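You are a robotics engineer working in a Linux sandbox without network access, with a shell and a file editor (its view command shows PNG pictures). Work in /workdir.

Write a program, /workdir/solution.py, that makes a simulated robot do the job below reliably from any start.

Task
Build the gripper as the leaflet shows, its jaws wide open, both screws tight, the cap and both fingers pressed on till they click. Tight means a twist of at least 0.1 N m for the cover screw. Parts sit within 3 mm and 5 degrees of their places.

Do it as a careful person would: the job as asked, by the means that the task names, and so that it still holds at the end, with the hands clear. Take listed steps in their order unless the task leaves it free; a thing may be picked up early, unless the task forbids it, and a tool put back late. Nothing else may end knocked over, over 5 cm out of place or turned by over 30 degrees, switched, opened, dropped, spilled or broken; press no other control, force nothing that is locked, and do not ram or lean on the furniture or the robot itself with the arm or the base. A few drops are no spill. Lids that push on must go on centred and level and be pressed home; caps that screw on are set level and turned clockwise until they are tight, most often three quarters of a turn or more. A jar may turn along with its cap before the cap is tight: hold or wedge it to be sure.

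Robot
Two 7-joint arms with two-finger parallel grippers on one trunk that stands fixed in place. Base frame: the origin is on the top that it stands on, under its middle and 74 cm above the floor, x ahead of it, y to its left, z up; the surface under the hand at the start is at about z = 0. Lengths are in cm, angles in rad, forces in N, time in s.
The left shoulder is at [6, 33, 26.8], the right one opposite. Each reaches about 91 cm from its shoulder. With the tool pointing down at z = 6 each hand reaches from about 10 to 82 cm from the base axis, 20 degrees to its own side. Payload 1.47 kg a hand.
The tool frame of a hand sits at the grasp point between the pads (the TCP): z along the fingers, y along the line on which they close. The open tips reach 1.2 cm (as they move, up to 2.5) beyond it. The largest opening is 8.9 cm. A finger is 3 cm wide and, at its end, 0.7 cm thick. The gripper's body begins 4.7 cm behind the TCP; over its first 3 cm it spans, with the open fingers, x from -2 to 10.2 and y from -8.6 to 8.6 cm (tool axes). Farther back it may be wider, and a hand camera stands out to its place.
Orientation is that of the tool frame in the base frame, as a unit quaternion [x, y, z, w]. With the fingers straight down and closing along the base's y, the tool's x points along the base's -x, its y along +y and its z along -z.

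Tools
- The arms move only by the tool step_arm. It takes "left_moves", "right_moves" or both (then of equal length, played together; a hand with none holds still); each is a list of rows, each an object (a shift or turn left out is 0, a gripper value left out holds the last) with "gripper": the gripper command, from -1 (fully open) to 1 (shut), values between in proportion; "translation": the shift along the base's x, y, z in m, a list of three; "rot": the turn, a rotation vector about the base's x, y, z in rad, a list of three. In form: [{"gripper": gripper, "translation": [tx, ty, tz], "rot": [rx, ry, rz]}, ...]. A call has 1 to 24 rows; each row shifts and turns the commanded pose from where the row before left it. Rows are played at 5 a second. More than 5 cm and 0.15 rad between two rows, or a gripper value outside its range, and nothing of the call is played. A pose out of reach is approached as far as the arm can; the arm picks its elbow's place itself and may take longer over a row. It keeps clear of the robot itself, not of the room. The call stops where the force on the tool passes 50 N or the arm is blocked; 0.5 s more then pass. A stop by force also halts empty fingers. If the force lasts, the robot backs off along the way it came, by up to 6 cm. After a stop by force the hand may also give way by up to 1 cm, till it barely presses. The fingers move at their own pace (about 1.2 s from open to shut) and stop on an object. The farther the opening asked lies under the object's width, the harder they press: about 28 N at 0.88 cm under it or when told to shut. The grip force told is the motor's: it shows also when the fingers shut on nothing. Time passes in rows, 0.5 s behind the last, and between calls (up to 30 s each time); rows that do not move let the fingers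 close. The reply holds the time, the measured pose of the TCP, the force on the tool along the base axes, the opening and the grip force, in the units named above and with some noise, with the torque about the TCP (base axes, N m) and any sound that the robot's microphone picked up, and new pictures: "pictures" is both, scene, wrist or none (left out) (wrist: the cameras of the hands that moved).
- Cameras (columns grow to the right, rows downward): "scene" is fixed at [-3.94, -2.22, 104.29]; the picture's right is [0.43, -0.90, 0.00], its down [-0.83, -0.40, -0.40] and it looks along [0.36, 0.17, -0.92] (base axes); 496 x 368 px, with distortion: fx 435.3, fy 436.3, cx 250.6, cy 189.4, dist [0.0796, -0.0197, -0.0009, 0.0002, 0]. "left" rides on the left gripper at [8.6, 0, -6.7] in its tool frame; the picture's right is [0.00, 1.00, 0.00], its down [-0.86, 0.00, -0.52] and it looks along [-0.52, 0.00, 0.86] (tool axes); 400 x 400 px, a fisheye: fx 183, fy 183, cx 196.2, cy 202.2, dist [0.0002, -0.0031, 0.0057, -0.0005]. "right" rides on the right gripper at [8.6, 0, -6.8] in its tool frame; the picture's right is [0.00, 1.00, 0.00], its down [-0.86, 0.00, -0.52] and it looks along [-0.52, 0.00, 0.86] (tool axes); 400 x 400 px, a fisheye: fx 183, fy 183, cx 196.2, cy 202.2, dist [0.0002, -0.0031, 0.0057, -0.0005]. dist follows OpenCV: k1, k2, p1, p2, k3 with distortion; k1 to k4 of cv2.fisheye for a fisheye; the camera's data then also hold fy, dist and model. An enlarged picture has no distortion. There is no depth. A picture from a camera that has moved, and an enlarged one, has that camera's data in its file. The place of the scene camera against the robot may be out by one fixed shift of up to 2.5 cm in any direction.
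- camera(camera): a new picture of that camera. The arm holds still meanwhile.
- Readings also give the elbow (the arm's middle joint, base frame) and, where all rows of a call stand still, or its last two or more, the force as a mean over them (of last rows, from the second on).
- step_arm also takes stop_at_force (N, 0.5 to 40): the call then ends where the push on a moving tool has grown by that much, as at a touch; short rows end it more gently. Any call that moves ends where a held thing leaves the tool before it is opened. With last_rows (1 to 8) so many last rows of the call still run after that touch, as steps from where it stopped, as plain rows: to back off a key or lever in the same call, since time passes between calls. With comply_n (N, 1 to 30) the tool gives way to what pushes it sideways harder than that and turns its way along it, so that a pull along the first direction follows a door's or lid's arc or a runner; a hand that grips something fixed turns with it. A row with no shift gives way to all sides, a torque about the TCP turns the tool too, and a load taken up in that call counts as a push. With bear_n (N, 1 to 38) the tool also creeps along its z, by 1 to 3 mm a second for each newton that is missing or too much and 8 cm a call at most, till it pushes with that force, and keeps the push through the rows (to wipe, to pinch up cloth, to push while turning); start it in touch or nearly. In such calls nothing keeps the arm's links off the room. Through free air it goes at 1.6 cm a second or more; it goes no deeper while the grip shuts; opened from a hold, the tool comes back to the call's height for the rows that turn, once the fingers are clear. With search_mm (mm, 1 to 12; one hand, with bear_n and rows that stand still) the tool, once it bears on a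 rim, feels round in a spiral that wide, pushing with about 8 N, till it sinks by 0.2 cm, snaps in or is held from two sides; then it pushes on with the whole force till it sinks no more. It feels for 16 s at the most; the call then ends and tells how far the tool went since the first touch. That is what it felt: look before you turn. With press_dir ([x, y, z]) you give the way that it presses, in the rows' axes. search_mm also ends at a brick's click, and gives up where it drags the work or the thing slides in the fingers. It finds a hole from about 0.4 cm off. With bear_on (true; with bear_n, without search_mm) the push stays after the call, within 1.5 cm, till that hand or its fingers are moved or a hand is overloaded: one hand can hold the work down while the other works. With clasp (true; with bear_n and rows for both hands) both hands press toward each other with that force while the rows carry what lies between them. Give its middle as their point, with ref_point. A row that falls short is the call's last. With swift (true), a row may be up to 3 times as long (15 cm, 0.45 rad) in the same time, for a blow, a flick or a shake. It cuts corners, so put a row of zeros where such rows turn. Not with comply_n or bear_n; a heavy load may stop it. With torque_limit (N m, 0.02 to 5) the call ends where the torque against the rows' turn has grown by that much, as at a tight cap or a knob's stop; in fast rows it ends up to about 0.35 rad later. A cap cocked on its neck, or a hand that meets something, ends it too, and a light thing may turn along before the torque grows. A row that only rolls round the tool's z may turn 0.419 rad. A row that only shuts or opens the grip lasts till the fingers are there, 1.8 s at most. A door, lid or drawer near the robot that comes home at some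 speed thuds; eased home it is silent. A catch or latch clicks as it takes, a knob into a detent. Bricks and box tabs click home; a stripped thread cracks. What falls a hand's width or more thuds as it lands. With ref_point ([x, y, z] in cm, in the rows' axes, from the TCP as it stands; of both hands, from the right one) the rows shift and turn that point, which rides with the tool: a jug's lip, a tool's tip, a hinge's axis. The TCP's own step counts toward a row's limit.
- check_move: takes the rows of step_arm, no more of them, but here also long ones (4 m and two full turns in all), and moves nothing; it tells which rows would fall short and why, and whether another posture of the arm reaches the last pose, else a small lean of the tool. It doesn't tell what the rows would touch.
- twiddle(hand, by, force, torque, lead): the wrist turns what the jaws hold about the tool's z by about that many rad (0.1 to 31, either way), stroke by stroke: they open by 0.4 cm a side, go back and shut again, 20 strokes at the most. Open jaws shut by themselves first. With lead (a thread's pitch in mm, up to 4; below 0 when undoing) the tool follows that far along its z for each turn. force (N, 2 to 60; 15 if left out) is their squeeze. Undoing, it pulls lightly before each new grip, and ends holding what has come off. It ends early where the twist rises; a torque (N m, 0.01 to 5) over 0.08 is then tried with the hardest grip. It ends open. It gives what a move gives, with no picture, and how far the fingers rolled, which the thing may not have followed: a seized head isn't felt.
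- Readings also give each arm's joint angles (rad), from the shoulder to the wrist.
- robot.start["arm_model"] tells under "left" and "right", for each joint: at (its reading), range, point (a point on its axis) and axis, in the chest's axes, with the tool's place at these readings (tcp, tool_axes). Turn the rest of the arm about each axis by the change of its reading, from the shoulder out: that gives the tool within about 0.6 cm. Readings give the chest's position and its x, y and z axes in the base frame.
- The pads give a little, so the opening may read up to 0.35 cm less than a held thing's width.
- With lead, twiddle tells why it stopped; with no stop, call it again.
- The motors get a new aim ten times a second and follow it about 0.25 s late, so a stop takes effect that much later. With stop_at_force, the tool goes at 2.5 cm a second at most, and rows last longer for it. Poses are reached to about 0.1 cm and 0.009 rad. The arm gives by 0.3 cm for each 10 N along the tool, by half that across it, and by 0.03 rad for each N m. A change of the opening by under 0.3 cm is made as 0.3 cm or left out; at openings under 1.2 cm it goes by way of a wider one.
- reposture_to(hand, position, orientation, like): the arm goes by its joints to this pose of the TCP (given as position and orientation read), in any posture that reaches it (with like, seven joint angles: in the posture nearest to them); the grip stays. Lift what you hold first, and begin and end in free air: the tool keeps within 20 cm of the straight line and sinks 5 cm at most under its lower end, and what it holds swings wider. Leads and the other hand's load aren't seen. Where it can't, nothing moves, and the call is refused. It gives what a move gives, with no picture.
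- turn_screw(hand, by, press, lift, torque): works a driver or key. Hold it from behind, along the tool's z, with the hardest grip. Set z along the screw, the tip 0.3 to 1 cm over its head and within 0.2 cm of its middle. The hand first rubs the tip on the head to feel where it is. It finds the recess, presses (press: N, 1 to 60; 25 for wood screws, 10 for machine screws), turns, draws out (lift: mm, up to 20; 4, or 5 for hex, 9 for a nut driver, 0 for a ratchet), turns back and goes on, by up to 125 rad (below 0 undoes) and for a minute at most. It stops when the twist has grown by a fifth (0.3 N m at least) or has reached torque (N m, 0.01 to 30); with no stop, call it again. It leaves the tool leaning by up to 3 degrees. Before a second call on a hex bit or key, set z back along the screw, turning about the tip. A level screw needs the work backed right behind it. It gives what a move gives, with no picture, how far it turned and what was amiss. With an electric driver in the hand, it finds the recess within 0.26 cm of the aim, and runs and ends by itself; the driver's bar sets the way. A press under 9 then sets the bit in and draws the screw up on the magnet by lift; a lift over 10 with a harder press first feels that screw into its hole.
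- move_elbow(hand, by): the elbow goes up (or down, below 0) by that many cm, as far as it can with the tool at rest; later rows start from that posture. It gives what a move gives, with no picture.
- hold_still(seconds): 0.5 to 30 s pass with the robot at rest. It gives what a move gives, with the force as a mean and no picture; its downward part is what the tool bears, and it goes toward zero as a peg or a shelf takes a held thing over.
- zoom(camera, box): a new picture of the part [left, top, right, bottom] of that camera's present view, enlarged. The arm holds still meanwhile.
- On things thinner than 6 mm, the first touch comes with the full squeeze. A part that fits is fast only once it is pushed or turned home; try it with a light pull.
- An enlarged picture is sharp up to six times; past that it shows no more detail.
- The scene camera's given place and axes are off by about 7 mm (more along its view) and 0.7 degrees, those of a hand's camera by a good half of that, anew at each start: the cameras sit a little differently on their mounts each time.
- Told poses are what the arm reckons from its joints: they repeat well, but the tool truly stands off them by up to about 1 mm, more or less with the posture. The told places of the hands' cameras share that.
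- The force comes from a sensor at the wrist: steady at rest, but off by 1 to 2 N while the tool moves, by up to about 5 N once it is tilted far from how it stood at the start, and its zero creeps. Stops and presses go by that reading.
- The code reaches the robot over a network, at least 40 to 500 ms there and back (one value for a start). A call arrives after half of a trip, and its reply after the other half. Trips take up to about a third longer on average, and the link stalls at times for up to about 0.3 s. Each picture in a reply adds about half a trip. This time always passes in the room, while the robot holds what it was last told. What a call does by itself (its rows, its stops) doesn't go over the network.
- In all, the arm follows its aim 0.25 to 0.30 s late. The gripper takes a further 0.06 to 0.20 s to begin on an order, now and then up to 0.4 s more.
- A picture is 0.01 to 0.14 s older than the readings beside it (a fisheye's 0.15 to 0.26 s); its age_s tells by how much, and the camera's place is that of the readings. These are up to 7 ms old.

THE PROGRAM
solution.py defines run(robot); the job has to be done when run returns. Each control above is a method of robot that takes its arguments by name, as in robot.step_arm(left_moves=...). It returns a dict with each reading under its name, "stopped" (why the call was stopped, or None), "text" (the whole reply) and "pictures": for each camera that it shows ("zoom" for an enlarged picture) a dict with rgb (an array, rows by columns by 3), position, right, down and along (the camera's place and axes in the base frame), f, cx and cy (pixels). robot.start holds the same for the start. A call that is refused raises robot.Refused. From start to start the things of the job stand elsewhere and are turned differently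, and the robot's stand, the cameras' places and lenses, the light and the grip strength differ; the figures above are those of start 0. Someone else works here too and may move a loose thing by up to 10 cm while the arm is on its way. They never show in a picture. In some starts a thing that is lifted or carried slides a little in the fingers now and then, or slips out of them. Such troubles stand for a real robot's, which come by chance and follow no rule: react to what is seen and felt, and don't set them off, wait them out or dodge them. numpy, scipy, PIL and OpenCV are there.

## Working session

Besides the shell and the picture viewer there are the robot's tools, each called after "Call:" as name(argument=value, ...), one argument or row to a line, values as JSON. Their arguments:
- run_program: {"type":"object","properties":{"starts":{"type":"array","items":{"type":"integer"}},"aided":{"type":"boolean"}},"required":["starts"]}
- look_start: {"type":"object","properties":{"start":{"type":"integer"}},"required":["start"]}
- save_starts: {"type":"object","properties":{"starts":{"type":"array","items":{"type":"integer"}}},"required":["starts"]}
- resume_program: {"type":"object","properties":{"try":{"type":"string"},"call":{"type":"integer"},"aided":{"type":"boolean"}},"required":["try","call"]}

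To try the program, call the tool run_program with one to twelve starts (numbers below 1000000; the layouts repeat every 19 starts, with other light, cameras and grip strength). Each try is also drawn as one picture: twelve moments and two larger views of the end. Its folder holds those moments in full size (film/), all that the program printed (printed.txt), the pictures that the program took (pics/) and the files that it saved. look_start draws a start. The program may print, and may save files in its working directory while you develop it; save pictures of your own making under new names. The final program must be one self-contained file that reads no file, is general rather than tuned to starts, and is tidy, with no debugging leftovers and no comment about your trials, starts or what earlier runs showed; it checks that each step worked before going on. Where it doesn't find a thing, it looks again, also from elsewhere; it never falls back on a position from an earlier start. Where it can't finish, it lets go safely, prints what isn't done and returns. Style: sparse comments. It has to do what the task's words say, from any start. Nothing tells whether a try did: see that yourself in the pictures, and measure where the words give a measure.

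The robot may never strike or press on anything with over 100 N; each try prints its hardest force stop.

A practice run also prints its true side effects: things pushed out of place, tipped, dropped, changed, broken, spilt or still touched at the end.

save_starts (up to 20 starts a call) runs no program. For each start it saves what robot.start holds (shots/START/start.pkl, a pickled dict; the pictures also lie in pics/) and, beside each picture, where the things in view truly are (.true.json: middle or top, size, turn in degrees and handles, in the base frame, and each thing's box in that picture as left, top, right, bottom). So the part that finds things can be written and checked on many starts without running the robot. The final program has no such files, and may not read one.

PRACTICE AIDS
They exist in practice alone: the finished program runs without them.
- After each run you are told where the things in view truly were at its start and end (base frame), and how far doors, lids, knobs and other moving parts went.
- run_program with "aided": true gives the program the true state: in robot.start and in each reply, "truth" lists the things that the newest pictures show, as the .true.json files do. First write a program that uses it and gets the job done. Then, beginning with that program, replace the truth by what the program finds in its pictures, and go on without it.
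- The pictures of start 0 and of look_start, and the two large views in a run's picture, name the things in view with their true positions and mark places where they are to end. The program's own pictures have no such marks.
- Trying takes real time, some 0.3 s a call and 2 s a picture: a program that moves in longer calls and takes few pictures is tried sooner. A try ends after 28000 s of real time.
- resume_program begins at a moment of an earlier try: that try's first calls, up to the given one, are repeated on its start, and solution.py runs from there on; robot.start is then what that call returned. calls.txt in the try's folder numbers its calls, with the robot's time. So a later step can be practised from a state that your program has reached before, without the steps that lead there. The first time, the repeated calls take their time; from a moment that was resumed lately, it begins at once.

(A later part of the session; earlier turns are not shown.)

```bash
cd /workdir && cat src/e_motion.py
```

```text
# ---------------------------------------------------------------- kinematics and clearance

WIDEST = 8.9
NO_LOAD = np.zeros((0, 4))


def tip_reach(gap):
    """How far the fingertips stand out beyond the TCP."""
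    return np.sqrt(25 - (gap - 2.1) ** 2 / 4) - 2.48


def jaw_balls(gap):
    """The two jaws as balls (x, y, z, radius) in the tool frame."""
    tip, half, balls = tip_reach(gap), gap / 2, []
    for s in (-1, 1):
        balls += [(x, s * (half + 0.33), tip - z, 0.33)
                  for x in (-1.2, -0.6, 0, 0.6, 1.2) for z in (0.33, 0.9, 1.6, 2.5, 3.5)]
        balls += [(x, s * (half + y), tip - 0.1, 0.1) for x in (-1.42, 1.42) for y in (0.1, 0.55)]
        balls += [(x, s * (half + 0.9), tip - z, 0.32) for x in (-0.45, 0.45) for z in (1.15, 2, 3)]
        balls += [(x, s * (half + 0.8), tip - z, 0.8) for x in (-0.6, 0.6) for z in (4.6, 5.8)]
        balls += [(0, s * (half + 2.3), tip - 5.8, 1.0), (0, s * (4.2 + 0.39 * gap), tip - 6.8, 1.1)]
    return np.array(balls)


PALM_BALLS = np.array(
    [(0, y, -6.7, 2.1) for y in (-3.3, 0, 3.3)] + [(0, y, -9.7, 3.0) for y in (-2.4, 2.4)]
    + [(8.5, 0, -7.5, 2.0), (5.5, 0, -9.5, 1.2), (-4.2, 0, -8.5, 2.0), (-4.2, 0, -10.8, 2.0)]
    + [(0, 0, -z, 4.5) for z in (13.5, 17, 21, 25)])


def hand_balls(gap):
    return np.vstack([jaw_balls(gap), PALM_BALLS])


def hand_screens(tool, gap):
    return [(PALM, tool)] + [(JAW, tool @ turn(Z, a) @ shift(0, gap / 2, tip_reach(gap))) for a in (0, PI)]


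def hand_blocks(tool, gap):
    found = blocks_of([prism(rect(-6.3, 10.6, -2.5, 2.5), -13, -5.3), rod(4.6, -30, -11)], tool)
    return found + [b for shape, T in hand_screens(tool, gap) for b in blocks_of(shape.solids, T)]


def placed(poses, balls):
    """The balls at each of the poses."""
    centres = balls[:, :3] @ poses[:, :3, :3].transpose(0, 2, 1) + poses[:, None, :3, 3]
    return np.concatenate([centres, np.broadcast_to(balls[:, 3:], centres.shape[:2] + (1,))], 2)


def block(x0, x1, y0, y1, z0, z1):
    low, high = np.array([x0, y0, z0], float), np.array([x1, y1, z1], float)
    return pose((low + high) / 2), (high - low) / 2, False


def blocks_of(solids, T):
    """Solids as obstacles: pose, half sizes, whether round."""
    blocks = []
    for s in solids:
        if not s["cut"]:
            low, high = np.r_[s["outline"].min(0), s["z"][0]], np.r_[s["outline"].max(0), s["z"][1]]
            blocks.append((T @ pose((low + high) / 2), (high - low) / 2, "r" in s))
    return blocks


def distances(balls, blocks):
    """For each set of balls, its least distance from the blocks (4 cm at most)."""
    least = np.full(len(balls), 4.0)
    low = (balls[..., :3] - balls[..., 3:]).reshape(-1, 3).min(0) - 4
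    high = (balls[..., :3] + balls[..., 3:]).reshape(-1, 3).max(0) + 4
    for T, half, is_round in blocks:
        extent = np.abs(T[:3, :3]) @ half
        if (T[:3, 3] + extent < low).any() or (T[:3, 3] - extent > high).any():
            continue
        p = np.abs((balls[..., :3] - T[:3, 3]) @ T[:3, :3])
        d = np.stack([np.hypot(p[..., 0], p[..., 1]) - half[0], p[..., 2] - half[2]], -1) if is_round else p - half
        distance = np.sqrt((np.maximum(d, 0) ** 2).sum(-1)) + np.minimum(d.max(-1), 0)
        least = np.minimum(least, (distance - balls[..., 3]).min(-1))
    return least


def clearance(balls, blocks):
    """The same, with the table as a further block."""
    return np.minimum((balls[..., 2] - balls[..., 3]).min(-1), distances(balls, blocks))


class Arm:
    def __init__(self, model, chest):
        self.zero, self.limits = np.array(model["at"]), np.array(model["range"]) + (0.05, -0.05)
        self.points, self.axes = np.array(model["point"]) + chest, unit(np.array(model["axis"]))
        self.tcp = pose(np.add(model["tcp"], chest), Rotation.from_matrix(np.transpose(model["tool_axes"])).as_matrix())
        self.foot = self.points[0] * (1, 1, 0)
        shoulder, top, elbow, wrist = self.points[[0, 2, 3, 4]]
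        bend = wrist + self.axes[4] * ((elbow - wrist) @ self.axes[4])
        self.link_balls = {
            2: [(*c, 7.5) for c in np.linspace(shoulder, top, 5)[2:]] + [(*(elbow + k * self.axes[3]), 6) for k in (-5, 5)],
            4: [(*c, 5.5) for c in np.linspace(bend, wrist, 7)] + [(*(wrist + k * self.axes[5]), 5) for k in (-4.5, 4.5)]}

    def frames(self, q):
        """For each posture, how each link has moved from the model's posture."""
        angles = np.atleast_2d(q) - self.zero
        steps = np.tile(np.eye(4), angles.shape + (1, 1))
        steps[..., :3, :3] = Rotation.from_rotvec((angles[..., None] * self.axes).reshape(-1, 3)).as_matrix().reshape(-1, 7, 3, 3)
        steps[..., :3, 3] = self.points - np.einsum("njab,jb->nja", steps[..., :3, :3], self.points)
        for j in range(1, 7):
            steps[:, j] = steps[:, j - 1] @ steps[:, j]
        return steps

    def tool(self, q):
        return self.frames(q)[:, 6] @ self.tcp

    def balls(self, q):
        frames = self.frames(q)
        return np.concatenate([placed(frames[:, j], np.array(b)) for j, b in self.link_balls.items()], 1)

    def solve(self, goals, q, rounds=40, relax=0.1):
        """Postures for the tool poses, found from the seeds q, and which of them arrive."""
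        q = np.array(q, float)
        for k in range(rounds + 1):
            frames = self.frames(q)
            T = frames[:, 6] @ self.tcp
            error = np.c_[(goals[..., :3, 3] - T[:, :3, 3]) / 30,
                          Rotation.from_matrix(goals[..., :3, :3] @ T[:, :3, :3].transpose(0, 2, 1)).as_rotvec()]
            if k == rounds:
                return q, norm(error, axis=1) < 0.003
            axes = np.einsum("njab,jb->nja", frames[..., :3, :3], self.axes)
            points = np.einsum("njab,jb->nja", frames[..., :3, :3], self.points) + frames[..., :3, 3]
            J = np.concatenate([np.cross(axes, T[:, None, :3, 3] - points) / 30, axes], 2).transpose(0, 2, 1)
            ease = -relax * self.strain(q, slope=True).clip(-2, 2) * (k < rounds - 8)
            wanted = error - np.einsum("nij,nj->ni", J, ease)
            pull = np.linalg.solve(J @ J.transpose(0, 2, 1) + 0.002 * np.eye(6), wanted[..., None])[..., 0]
            step = ease + np.einsum("nij,ni->nj", J, pull)
            q = (q + step / np.maximum(1, np.abs(step).max(1, keepdims=True) / 0.5)).clip(*self.limits.T)

    def strain(self, q, slope=False):
        """How awkward a posture is: a twisted upper arm, joints near their stops."""
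        over = q - q.clip(self.limits[:, 0] + 0.35, self.limits[:, 1] - 0.35)
        twist = np.array([0, 0, 0.5, 0, 0.05, 0, 0])
        return 2 * twist * q + 12 * over if slope else (twist * q ** 2 + 6 * over ** 2).sum(-1)

    def stretch(self, tools):
        """Roughly how far the wrist would be outside its easy reach."""
        out = norm(tools[..., :3, 3] - 24.7 * tools[..., :3, 2] - self.points[0], axis=-1)
        return np.maximum(0, np.maximum(out - 66, 25 - out))

    def seeds(self, goal, now):
        swing = heading(goal[:3, 3] - self.foot) * self.axes[0, 2]
        rough = [(swing, 0, 0, 2.0, a, b, c) for a, b in ((0, 1.2), (-1.5, 1.2), (1.5, 1.2), (0, -0.6), (-2.6, 0.8), (2.6, 0.8))
                 for c in (-2.1, 0, 2.1)]
        return np.vstack([now, rough]).clip(*self.limits.T)


COLUMN = Shape([rod(6.4, 0, 1.3), rod(4.9, 1.3, 15), rod(6.8, 15, 34)], 5, 0.2)
STAND = Shape([rod(5.6, 0, 10), prism(rect(-9, 6.5, -3.2, 3.2), 9, 13), rod(3.5, 13, 100, (-2, 0))], 5, 0.2)
ROBOT = [(COLUMN, shift(6, -33)), (COLUMN, shift(6, 33)), (STAND, np.eye(4))]
COLUMNS = [b for shape, T in ROBOT[:2] for b in blocks_of(shape.solids, T)]
TRUNK = blocks_of(STAND.solids, np.eye(4))


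class Rig:
    """The robot, with the aims last given to it."""

    def __init__(self, robot):
        self.robot, self.state = robot, dict(robot.start)
        chest = np.array(self.state["chest position"])
        self.arms = {h: Arm(robot.start["arm_model"][h], chest) for h in HANDS}
        self.aim = {h: self.tool(h) for h in HANDS}
        self.mount = {h: np.eye(4) for h in HANDS}
        self.lens = {h: inv(self.tool(h)) @ View(robot.start["pictures"][h], self.mount[h]).told for h in HANDS}
        self.load = {h: NO_LOAD for h in HANDS}
        self.random = np.random.default_rng(0)

    def call(self, name, **arguments):
        reply = getattr(self.robot, name)(**arguments)
        self.state.update(reply)
        called(name, arguments, reply)
        if "left the tool" in (reply["stopped"] or ""):
            self.aim = {h: self.tool(h) for h in HANDS}
            raise Failed("a thing left the jaws")
        return reply

    def tool(self, hand):
        return pose(self.state[hand + "_position"], Rotation.from_quat(self.state[hand + "_orientation"]).as_matrix())

    def joints(self, hand):
        return np.array(self.state[hand + "_joint angles"])

    def gap(self, hand):
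        return self.state[hand + "_finger_gap"]

    def force(self, hand):
        return np.array(self.state[hand + "_wrist_force"])

    def eye(self, hand):
        """The camera's pose in the tool frame."""
        return self.lens[hand] @ self.mount[hand]

    # ---- straight moves

    def line(self, hand, goal, step=4.0, **options):
        """Moves straight to the goal in rows of 'step' cm; returns why it stopped, if it did."""
        start = self.aim[hand]
        whole = gap_between(start, goal)
        n = int(max(1, np.ceil(norm(whole[:3]) / step), np.ceil(norm(whole[3:]) / np.clip(0.1 * step, 0.02, 0.13))))
        marks = np.round(np.outer(np.arange(n + 1) / n, whole * (0.01, 0.01, 0.01, 1, 1, 1)), 4)
        rows = [{"translation": d[:3].tolist(), "rot": d[3:].tolist()} for d in np.round(np.diff(marks, axis=0), 4)]
        for k in range(0, n, 24):
            stopped = self.call("step_arm", **{hand + "_moves": rows[k:k + 24]}, **options)["stopped"]
            if stopped:
                self.aim[hand] = self.tool(hand)
                if "row's line" in stopped:
                    way = unit(whole[:3])
                    self.aim[hand][:3, 3] = start[:3, 3] + way * ((self.tool(hand) - start)[:3, 3] @ way)
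                    self.aim[hand][:3, :3] = (start if norm(whole[3:]) < 0.01 else self.tool(hand))[:3, :3]
                return stopped
        self.aim[hand] = nudged(start, marks[-1] * (100, 100, 100, 1, 1, 1))
        short = gap_between(self.tool(hand), self.aim[hand])
        if norm(short[:3]) > 1.0 or norm(short[3:]) > 0.08:
            self.aim[hand] = self.tool(hand)
            return "fell short"
        return None

    def jaws(self, hand, gap):
        """Opens or shuts to this gap; 0 is the hardest grip."""
        self.call("step_arm", **{hand + "_moves": [{"gripper": float(np.clip(1 - 2 * gap / WIDEST, -1, 1))}]})

    def rest(self, hand, rows=2):
        self.call("step_arm", **{hand + "_moves": [{}] * rows})

    # ---- planned moves

    def room(self, hand, q, blocks, gap=None, alone=False):
        """Clearance of arm, hand and load in each posture, from the blocks and from the robot itself."""
        arm, second = self.arms[hand], other(hand)
        own = np.vstack([hand_balls(self.gap(hand) if gap is None else gap), self.load[hand]])
        hands, links = placed(arm.tool(q), own), arm.balls(q)
        least = np.minimum(clearance(hands, blocks + COLUMNS + TRUNK), clearance(links, blocks + TRUNK))
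        least = np.minimum(least, clearance(links[:, 7:], COLUMNS))
        stout = hands[:, own[:, 3] > 0.9]
        theirs = np.vstack([self.arms[second].balls(self.joints(second))[0],
                            placed(self.tool(second)[None], np.vstack([PALM_BALLS, self.load[second]]))[0]])[None]
        for a, b in [(stout, links[:, :5])] + ([] if alone else [(np.concatenate([stout, links], 1), theirs)]):
            apart = norm(a[:, :, None, :3] - b[:, None, :, :3], axis=-1) - a[:, :, None, 3] - b[:, None, :, 3]
            least = np.minimum(least, apart.min((1, 2)))
        return least

    def postures(self, hand, poses, blocks, gap=None, margin=0.0, alone=False):
        """Postures for the first pose from which the others follow in straight moves, easiest first, with costs."""
        arm, now = self.arms[hand], self.joints(hand)
        q, good = arm.solve(poses[0], arm.seeds(poses[0], now))
        q = q[good]
        if not len(q):
            return []
        q = q[np.unique(np.round(q / 0.4), axis=0, return_index=True)[1]]
        good, cost, after = self.room(hand, q, blocks, gap, alone) > margin, arm.strain(q), q
        for T in poses[1:]:
            before = after
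            after, arrives = arm.solve(T, before, 12)
            good &= arrives & (np.abs(after - before).max(1) < 1.2) & (self.room(hand, after, [], gap, alone) > -0.5)
            good &= clearance(arm.balls(after), blocks) > 0
            cost = np.maximum(cost, arm.strain(after))
        cost = cost + 0.12 * norm(q - now, axis=1) + 0.6 * (np.abs(after[:, 5]) < 0.2)
        return [(cost[i], q[i]) for i in np.argsort(cost) if good[i]]

    def route(self, hand, goal, blocks):
        """Postures that lead to the goal posture in clear joint moves, or None."""
        arm, start = self.arms[hand], self.joints(hand)
        ends = self.room(hand, np.array([start, goal]), blocks)

        def clear(a, b):
            q = np.linspace(a, b, 4 + int(np.abs(b - a).max() / 0.05))
            at = arm.tool(q)[:, :3, 3]
            needed = np.minimum(2.5, np.min([min(e, 0.8 * e) - 0.1 + 0.2 * norm(at - arm.tool(p)[0, :3, 3], axis=1)
                                             for e, p in zip(ends, (start, goal))], axis=0))
            return (self.room(hand, q, blocks) > needed).all()

        def raised(q, by):
            return arm.solve(shift(z=by) @ arm.tool(q), [q], 12)[0][0]

        if clear(start, goal):
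            return [goal]
        for attempt in range(80):
            rise = (5, 10, 16, 22)[attempt % 4]
            path = [raised(start, rise), raised(goal, rise), goal]
            if attempt >= 4:
                between = (path[0] + path[1]) / 2 + self.random.normal(0, 0.2 + 0.008 * attempt, 7)
                path.insert(1, between.clip(*arm.limits.T))
            if all(clear(a, b) for a, b in zip([start] + path, path)):
                return path
        return None

    def travel(self, hand, goal, q, blocks):
        """Goes through free air to the goal pose, in posture q. Tells whether it arrived."""
        arm, path = self.arms[hand], self.route(hand, q, blocks)
        if path is None:
            return False
        for end in path:
            start = self.joints(hand)
            pieces = 1 + int(np.abs(end - start).max() / 1.3)
            for k, like in enumerate(np.linspace(start, end, pieces + 1)[1:], 1):
                T = goal if end is q and k == pieces else arm.tool(like)[0]
                try:
                    reply = self.call("reposture_to", hand=hand, position=T[:3, 3].tolist(), like=like.tolist(),
                                      orientation=Rotation.from_matrix(T[:3, :3]).as_quat().tolist())
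                except self.robot.Refused as refusal:
                    trace("refused", hand, like, refusal)
                    return False
                trace("travel", hand, np.abs(self.joints(hand) - like).max(), gap_between(self.tool(hand), T), reply["time"], reply["stopped"])
                self.aim[hand] = self.tool(hand) if reply["stopped"] else T
                if reply["stopped"]:
                    return False
        return True

    def reach(self, hand, poses, blocks, gap=None):
        """Travels to the first pose, in a posture fit for the others."""
        return any(self.travel(hand, poses[0], q, blocks) for _, q in self.postures(hand, poses, blocks, gap)[:4])

    # ---- pictures

    def snap(self, hand, point, half):
        """An enlarged picture from the hand's camera, of what lies within 'half' cm of the point."""
        fisheye = self.robot.start["pictures"][hand]
        p = carry(inv(self.tool(hand) @ self.eye(hand)), point)
        centre = np.array([fisheye["cx"], fisheye["cy"]]) + fisheye["f"] * unit(p[:2]) * angle_between(p, Z)
        size = np.clip(fisheye["f"] * np.arctan(half / norm(p)), 33, 110)
        centre = centre.clip(size, np.array(fisheye["rgb"].shape[1::-1]) - size)
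        box = np.round(np.r_[centre - size, centre + size]).astype(int).tolist()
        view = View(self.call("zoom", camera=hand, box=box)["pictures"]["zoom"], self.mount[hand])
        view.screens = ROBOT + [screen for h in HANDS for screen in hand_screens(self.tool(h), self.gap(h))]
        keep(view, self, hand)
        return view

    def viewpoint(self, hand, point, distance, yaw, lean, above=0.14):
        """The tool pose whose camera sees the point, clear of the jaws, leaning so far from the vertical."""
        eye = self.eye(hand)
        sight = eye[:3, :3] @ turn(X, above)[:3, 2]
        T = tool_down(yaw, angle_between(sight, Z) - lean)
        return pose(point - carry(T, eye[:3, 3] + sight * distance), T[:3, :3])
```

```bash
cd /workdir && cat src/f_scene.py
```

```text
# ---------------------------------------------------------------- what lies where

FREE = (1.0, 1.0, 1.0, 0.5, 0.5, 0.5)
LYING = (1.0, 1.0, 0.2, 0.1, 0.1, 0.5)
FLAT = (1.0, 1.0, 0.1, 0.004, 0.004, 0.3)
SCANS = ((36, (9, 27, 45, 61)), (30, (0, 18, 36, 54)), (41, (5, 22, 40, 57)))
SMALL = (SLIDE, PINION, SCREW, BUSH, CAP, FINGER, PAD)


class Thing:
    """A thing at pose T; once it is built in, 'seat' is its pose on the body."""

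    def __init__(self, kind, T, sure=1.0):
        self.kind, self.T, self.sure = kind, T, sure
        self.seat = self.seen_by = None

    @property
    def middle(self):
        return carry(self.T, self.kind.shape.middle)


class Scene:
    """The things found so far, and the looking for them."""

    def __init__(self, rig):
        self.rig, self.things, self.hints, self.duds, self.lost = rig, [], [], [], []

    def one(self, kind):
        return next((t for t in self.things if t.kind is kind), None)

    def built(self):
        return [t for t in self.things if t.seat is not None]

    def assembly(self, leeway=FLAT):
        return Model([(t.kind.shape, t.seat) for t in self.built()], self.one(BODY).T, leeway)

    def move_body(self, T):
        for thing in self.built():
            thing.T = T @ thing.seat

    def blocks(self, without=()):
        leaflet = self.one(LEAFLET)
        if leaflet is None:
            return [block(0, 60, -100, 100, 0, 12), block(42, 60, -100, 100, 0, 27), block(56, 90, -100, 100, 0, 100)]
        foot, ys = leaflet.T[:3, 3], [t.middle[1] for t in self.things]
        upright = pose(foot, turn(Z, heading(leaflet.T[:3, 0]))[:3, :3])
        found = blocks_of([prism(rect(-21, 21, 13, 19.5), 0, 24), prism(rect(-21, 21, 6.5, 13), 0, 11)], upright)
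        found += [block(foot[0] + 20, 150, -150, 150, 0, 100), block(20, 90, max(max(ys) + 20, foot[1] + 58), 150, 0, 27)]
        return found + [b for t in self.things if t not in without for b in blocks_of(t.kind.bulk, t.T)]

    def screens(self, without=()):
        return [(t.kind.shape, t.T) for t in self.things if t not in without and t.kind not in (BOARD, TRAY)]

    def floor_at(self, point, margin=0.0):
        """The height of what a thing would lie on there."""
        for board in self.things:
            if board.kind in (BOARD, TRAY) and (np.abs(carry(inv(board.T), point)[:2]) < board.kind.shape.high[:2] + margin).all():
                return BOARD_TOP
        return 0.0

    def floors(self, point, margin):
        return sorted({self.floor_at(point, -margin), self.floor_at(point, margin)})

    # ---- getting pictures

    def go_first(self, hand, poses, blocks, gap=None):
        """Travels to the easiest of the first few poses that the arm can take."""
        ranked = []
        for rank, T in poses:
            ranked += [(rank + cost, T, q) for cost, q in self.rig.postures(hand, [T], blocks, gap, 0.7)[:2]]
            if len(ranked) >= 7:
                break
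        arrived = any(self.rig.travel(hand, T, q, blocks) for _, T, q in sorted(ranked, key=lambda r: r[0])[:5])
        if not arrived: trace("NO POSE", hand, len(poses), len(ranked))
        return arrived

    def park(self, hand):
        side, foot = (1 if hand == "left" else -1), self.rig.arms[hand].foot
        poses = [(0.2 * k, pose(foot) @ turn(Z, side * swing) @ shift(32, 0, 42) @ tool_down(PI + twist))
                 for k, swing in enumerate((0.9, 0.6, 1.2)) for twist in (0, -1.5, 1.5)]
        return any(norm((self.rig.tool(hand) - T)[:3, 3]) < 2 for _, T in poses) or self.go_first(hand, poses, self.blocks())

    def take_view(self, hand, point, spread, distance, leans, earlier=(), target=(), avoid=()):
        """Brings the camera to where it sees the point, from a side that the earlier views don't show."""
        rig, blocks = self.rig, self.blocks() + list(avoid)
        choices = [(0.3 * i + 0.5 * j, rig.viewpoint(hand, point, distance * far, yaw, lean))
                   for i, lean in enumerate(leans) for j, far in enumerate((1, 1.3, 1.7, 2.2)) for yaw in np.arange(18) * PI / 9]
        tools = np.array([T for _, T in choices])
        free = clearance(placed(tools, hand_balls(rig.gap(hand))), blocks + COLUMNS + TRUNK) > 1.5
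        free &= rig.arms[hand].stretch(tools) < 4
        eyes = (tools @ rig.eye(hand))[:, :3, 3]
        hidden = np.zeros((4, len(eyes)), bool)
        for shape, T in ROBOT + self.screens(target) + hand_screens(rig.tool(other(hand)), rig.gap(other(hand))):
            back = inv(T)
            for row, off in zip(hidden, np.array([X, -X, Y, -Y]) * spread):
                row |= shape.hides(np.tile(carry(back, point + off), (len(eyes), 1)), carry(back, eyes))
        poses = []
        for i in np.flatnonzero(free & (hidden.sum(0) < 3)):
            (rank, T), sight = choices[i], eyes[i] - point
            apart = min([angle_between(sight, v.camera[:3, 3] - point) for v in earlier] + [1.2])
            poses.append((rank + hidden[:, i].sum() + 2.5 * (1.2 - apart) ** 2 + 0.25 * norm(gap_between(rig.tool(hand), T)[3:]), T))
        return self.go_first(hand, sorted(poses, key=lambda p: p[0]), blocks)

    def look(self, hand, point, half, stands, target=()):
        """Pictures of the point from several sides; a stand is a distance and the leans to try."""
        views = []
        for distance, *leans in stands:
            if self.take_view(hand, point, min(1.0, half / 3), distance, leans, views, target):
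                views.append(self.rig.snap(hand, point, half))
        return views

    def sweep(self, hand, x, y):
        """Three pictures of a strip of the table, from high above it."""
        rig = self.rig
        poses = [(0, rig.viewpoint(hand, np.array([x, y, 0]), 43, yaw, 0, 0.33)) for yaw in (-PI / 2, PI / 2)]
        if not self.go_first(hand, poses, self.blocks()):
            return []
        return [rig.snap(hand, np.array([at, y, 0]), 15.5) for at in (x - 23, x, x + 22)]

    def overview(self, hand, y):
        """A wide picture toward the back of the table."""
        point = np.array([56, y, 11])
        poses = [(0, self.rig.viewpoint(hand, point, 48, yaw, lean)) for yaw, lean in ((0, 0.75), (0.3, 0.7), (-0.3, 0.7), (0, 0.6))]
        return [self.rig.snap(hand, point, 33)] if self.go_first(hand, poses, self.blocks()) else []

    # ---- finding things in pictures

    def best_fit(self, views, kind, poses, places, grain, leeway, screens=(), tries=3, wobble=0.1, alone=False):
        models = [Model(kind.shape, T, leeway) for _, T in search(views, kind.shape, poses, places, grain)[:tries]]
        return max((self.rated(views, kind, m, 1.5 * grain, screens, wobble, alone) for m in models), key=lambda m: m.worth)

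    def rated(self, views, kind, model, slack, screens=(), wobble=0.1, alone=False):
        fit(views, [model], slack, screens, wobble)
        model.tint = tint(views, kind, model.T, alone)
        model.worth = model.gain * min(1, model.tint / 0.5) - 1e3 * (model.tint < 0.15)
        return model

    def find_big(self, views, kind, places, grain, yaws):
        """Adds the thing, if it is still missing and the pictures show it at one of the places."""
        if self.one(kind):
            return
        height, likely = kind.lying(kind.downs[0]) @ np.r_[kind.shape.middle[:2], 0.7 * kind.shape.high[2], 1], False
        for view in views:
            mask = cv2.blur(np.float32(view.coloured(kind.colour) & ~view.blank), (int(9 * kind.shape.radius),) * 2)
            points = places + height[:3]
            likely |= view.open_to(points, margin=0) & (view.sample(mask, view.project(points)[None])[0] > 0.3)
        if np.any(likely):
            model = self.best_fit(views, kind, [kind.lying(kind.downs[0], a) for a in yaws], places[likely], grain, FLAT, wobble=0.3)
            trace("big", kind.name, show(model.T), model.share, model.gain, model.tint)
            if model.share > 0.5 and model.tint > 0.4:
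                self.things.append(Thing(kind, model.T))

    def blot(self, views, things):
        for view in views:
            for shape, T in ROBOT:
                view.blot(shape.solids[:2], T)
            for thing in things:
                view.blot(thing.kind.bulk[1:4] if thing.kind in (BOARD, TRAY) else thing.kind.bulk, thing.T)

    def candidates(self, views, kinds):
        """What may be things of these kinds in the pictures, the likeliest first, none overlapping another.

        Spots that fit none of them are kept as hints."""
        spots, found, done, kept, foot = [], [], [], [], self.one(LEAFLET).T[:3, 3]
        corners = [p for t in self.things if t.kind in (BOARD, TRAY) for p in carry(t.T, t.kind.shape.hull) if p[2] < 1]
        for view in views:
            pixels, busy = view.busy_spots()
            points = view.on_plane(pixels, 1.2)
            within = (points[:, 0] > -6) & (points[:, 0] < foot[0] + 21) & (np.abs(points[:, 1] - foot[1]) < 60)
            spots += zip(busy[within], points[within])

        def overlap(points, thing):
            return (distances(np.c_[points, np.zeros(len(points))][:, None], blocks_of(thing.kind.bulk, thing.T)) < 0.5).mean()

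        def doubt(point):
            return 0.5 ** sum(any(norm((point - p)[:2]) < 1.2 for p in group) for group in (corners, self.duds))

        for busy, point in sorted(spots, key=lambda s: -s[0]):
            if any(norm(point - p) < 0.9 for _, p in done) or any(t.sure > 0.55 and overlap(point[None], t) for _, t in found):
                continue
            done.append((busy * doubt(point), point))
            near = sorted((v for v in views if v.open_to(point + 0.7 * np.array([X, -X, Y, -Y]), margin=10).mean() > 0.4),
                          key=lambda v: np.abs(v.project(point) - v.half).max())[:2]
            for kind in kinds if near else ():
                (u, v), r = near[0].project(point).astype(int), int(near[0].scale_at(point))
                if (near[0].coloured(kind.colour) & near[0].foreign())[max(0, v - r):v + r, max(0, u - r):u + r].mean() > 0.05:
                    grain, half = np.clip(kind.shape.radius / 12, 0.1, 0.35), 0.85 * kind.shape.radius
                    model = self.best_fit(near, kind, kind.poses(min(0.3, 2 * grain / kind.shape.radius)),
                                          grid(point, half, grain, self.floors(point, half + 1)), grain, LYING, tries=2, alone=True)
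                    if model.share > 0.42 and model.tint > 0.2:
                        sure = model.share * min(1, model.tint / 0.6) * doubt(carry(model.T, kind.shape.middle))
                        found.append((sure * model.worth / len(near), Thing(kind, model.T, sure)))
        for _, thing in sorted(found, key=lambda f: -f[0]):
            if all(overlap(carry(thing.T, thing.kind.shape.points[::5]), t) < 0.4 for t in kept):
                kept.append(thing)
        self.hints = [p for _, p in sorted(done, key=lambda d: -d[0]) if not any(overlap(p[None], t) for t in kept if t.sure > 0.45)]
        return sorted(kept, key=lambda t: -t.sure)

    def add_small(self, views):
        """Adds what the pictures show of the small parts that are missing."""
        missing = {kind: kind.count - sum(t.kind is kind for t in self.things) for kind in SMALL}
        self.blot(views, self.things)
        for thing in self.candidates(views, [kind for kind in SMALL if missing[kind] > 0]):
            trace("candidate", thing.kind.name, thing.middle, thing.sure)
            if missing[thing.kind] > 0 and thing.sure > 0.45:
                missing[thing.kind] -= 1
                self.things.append(thing)

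    def calibrate(self, hand):
        """Corrects the camera's mount from pictures of the body."""
        body = self.one(BODY)
        views = self.look(hand, body.middle + 1.5 * Z, 8, [(24, 0.15, 0.55), (17, 0.85, 0.55), (17, 0.85, 0.55), (20, 0.7, 0.55),
                                                           (17, 0.3, 0.55), (24, 0.85, 0.55)], [body])
        for first in (1.3, 0.9, 1.8) if len(views) > 2 else ():
            model, self.rig.mount[hand][:] = Model(BODY.shape, body.T, FLAT), np.eye(4)
            for slack, wobble in ((first, 0.3), (0.7, 0.2), (0.3, 0.1), (0.1, 0.05)):
                fit(views, [model], slack, wobble=wobble, calibrate=True)
            trace("calibrate", hand, len(views), gap_between(np.eye(4), self.rig.mount[hand]) * (1, 1, 1, 57, 57, 57), show(model.T), model.share)
            if model.share > 0.68:
                body.T = model.T
                return True
        self.rig.mount[hand][:] = np.eye(4)
        return False

    def scan(self, x, ys):
        """Pictures of the whole table from both hands: wide ones, and strips."""
        wide, views = [], []
        for hand, side in (("right", -1), ("left", 1)):
            self.park(other(hand))
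            wide += [] if self.one(LEAFLET) else self.overview(hand, side * (ys[0] + 5))
            views += [view for y in ys for view in self.sweep(hand, x, side * y)]
        self.park("left")
        return wide, views

    def survey(self):
        """Finds the things of the job and calibrates both cameras."""
        across, around, calibrated = np.arange(-6, 7) * 0.07 - PI / 2, np.arange(32) * PI / 32, set()
        for x, ys in SCANS:
            wide, views = self.scan(x, ys)
            self.find_big(wide, LEAFLET, grid((58, 0), (16, 45), 1.2), 1.2, across)
            self.blot(views, self.things)
            self.find_big(views, BODY, grid((32, 0), (20, 45), 0.5), 0.5, around)
            if not self.one(LEAFLET) or not self.one(BODY):
                continue
            for hand in HANDS:
                if hand not in calibrated and self.calibrate(hand):
                    calibrated.add(hand)
                self.park(hand)
            if len(calibrated) < 2:
                self.things.remove(self.one(BODY))
                continue
            self.one(BODY).seat, places = np.eye(4), grid((35, 0), (20, 60), 1)
            self.find_big(views, TRAY, places, 1, across)
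            if self.one(TRAY):
                self.find_big(views, BOARD, places[norm(places - self.one(TRAY).middle, axis=1) > 20], 1, across)
                self.find_big(views, DRIVER, grid(self.one(TRAY).middle, 11, 0.5, [BOARD_TOP]), 0.5, np.arange(96) * PI / 48)
            self.find_big(views, COVER, grid((35, 0), (25, 60), 0.5, [BOARD_TOP]), 0.5, around)
            if all(self.one(kind) for kind in (BOARD, TRAY, DRIVER, COVER)):
                return self.add_small(views)
        raise Failed("the things of the job were not all found")

    # ---- close looks

    def identify(self, views, thing):
        """The pose that fits the close pictures best, as a rated model."""
        kind, point, screens = thing.kind, thing.middle, self.screens([thing])
        grain = np.clip(kind.shape.radius / 14, 0.08, 0.3)
        floors, step = self.floors(point, kind.shape.radius), min(0.25, 2 * grain / kind.shape.radius)
        models = [self.rated(views, kind, Model(kind.shape, thing.T, FREE), 0.4, screens, 0.05)]
        for down in kind.downs:
            models.append(self.best_fit(views, kind, kind.poses(step, [down]), grid(point, 1.0, grain, floors), grain, FREE, screens, 2, 0.05))
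        best = max(models, key=lambda m: m.worth)
        if best.share < 0.72 or kind.settled(best.T) is None:
            places = grid(point, 1.0, 1.5 * grain, floors)
            models.append(self.best_fit(views, kind, kind.any_poses(0.35), places, 1.5 * grain, FREE, screens, 8, 0.05))
        trace("identify", kind.name, *["%.2f/%.1f" % (m.share, m.worth) for m in models])
        return self.rated(views, kind, Model(kind.shape, max(models, key=lambda m: m.worth).T, FREE), 0.1, screens, 0.05)

    def inspect(self, hand, thing):
        """Measures a loose thing from close by; tells whether it is there."""
        half = thing.kind.shape.radius + 2
        stands = [(13 + half, 0.3, 0.1, 0.6), (13 + half, 0.75, 0.5, 0.2), (13 + half, 0.75, 0.5, 0.2)]
        self.park(other(hand))
        views = self.look(hand, thing.middle, half, stands, [thing])
        if len(views) < 2:
            return False
        model = self.identify(views, thing)
        T = thing.kind.settled(model.T)
        free = show(model.T)
        if T is not None:
            model = self.rated(views, thing.kind, Model(thing.kind.shape, T, FLAT), 0.1, self.screens([thing]), 0.05)
        trace("inspect", hand, thing.kind.name, len(views), free, T is not None, show(model.T), "low %.2f" % carry(model.T, thing.kind.shape.hull)[:, 2].min(), model.share, model.tint)
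        sketch(views, [model], "inspect")
        if model.share < 0.55 or model.tint < 0.3:
            return False
        thing.T, thing.seen_by = model.T, hand
        return True

    def nearer_hand(self, point):
        return min(HANDS, key=lambda h: abs(norm((point - self.rig.arms[h].foot)[:2]) - 42))

    def look_around(self, point):
        """Pictures of what lies within some 14 cm of the point."""
        hand = self.nearer_hand(point)
        self.park(other(hand))
        return self.look(hand, point * (1, 1, 0) + Z, 15, [(34, 0.1, 0.3, 0.5), (34, 0.5, 0.3)], self.things)

    def add_missing(self, views, kind, point, half):
        if kind in SMALL:
            return self.add_small(views)
        self.blot(views, self.things)
        self.find_big(views, kind, grid(point, half, 0.5, (0, BOARD_TOP)), 0.5, np.arange(0, kind.period or 2 * PI, 0.07))

    def lose(self, thing):
        self.things.remove(thing)
        self.lost.append((thing.kind, thing.middle))

    def leads(self, kind):
        """Loose things of this kind to look at: those known, then what a wider and wider search brings."""
        def known():
            return sorted((t for t in self.things if t.kind is kind and t.seat is None), key=lambda t: -t.sure)

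        yield from known()
        for entry in [entry for entry in self.lost if entry[0] is kind][::-1]:
            self.lost = [e for e in self.lost if e is not entry]
            self.add_missing(self.look_around(entry[1]), kind, entry[1], 16)
            yield from known()
        for x, ys in (None, None), *SCANS:
            if x:
                self.add_missing(self.scan(x, ys)[1], kind, (35, 0), (30, 65))
                yield from known()
            for point in self.hints[:4] if kind in SMALL else ():
                self.things.append(Thing(kind, shift(*point[:2], self.floor_at(point)) @ kind.lying(kind.downs[0]), 0))
                yield self.things[-1]

    def seek(self, kind):
        """A loose thing of this kind, measured from close by."""
        for thing in self.leads(kind):
            if thing.seen_by or self.inspect(self.nearer_hand(thing.middle), thing):
                return thing
            self.duds.append(thing.middle)
            if thing.sure:
                self.lose(thing)
            else:
                self.things.remove(thing)
        raise Failed(f"no {kind.name} found")

    def free_spot(self, radius):
        """A flat place, clear of all things, that both hands reach."""
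        body = self.one(BODY).T[:3, 3]
        spots = np.array([p + self.floor_at(p) * Z for p in grid((32, body[1] / 2), (14, 30), 2) if len(self.floors(p, radius + 2)) == 1])
        blocks = self.blocks([self.one(BOARD)]) + COLUMNS + TRUNK
        room = sum(distances(np.c_[spots + h * Z, np.full(len(spots), r)][:, None], blocks) for r, h in ((radius + 1, 0), (radius + 5, 3)))
        strain = sum(np.maximum(0, np.abs(norm(spots - self.rig.arms[h].foot, axis=1) - 44) - 14) for h in HANDS)
        return spots[(room - 0.25 * strain).argmax()]
```

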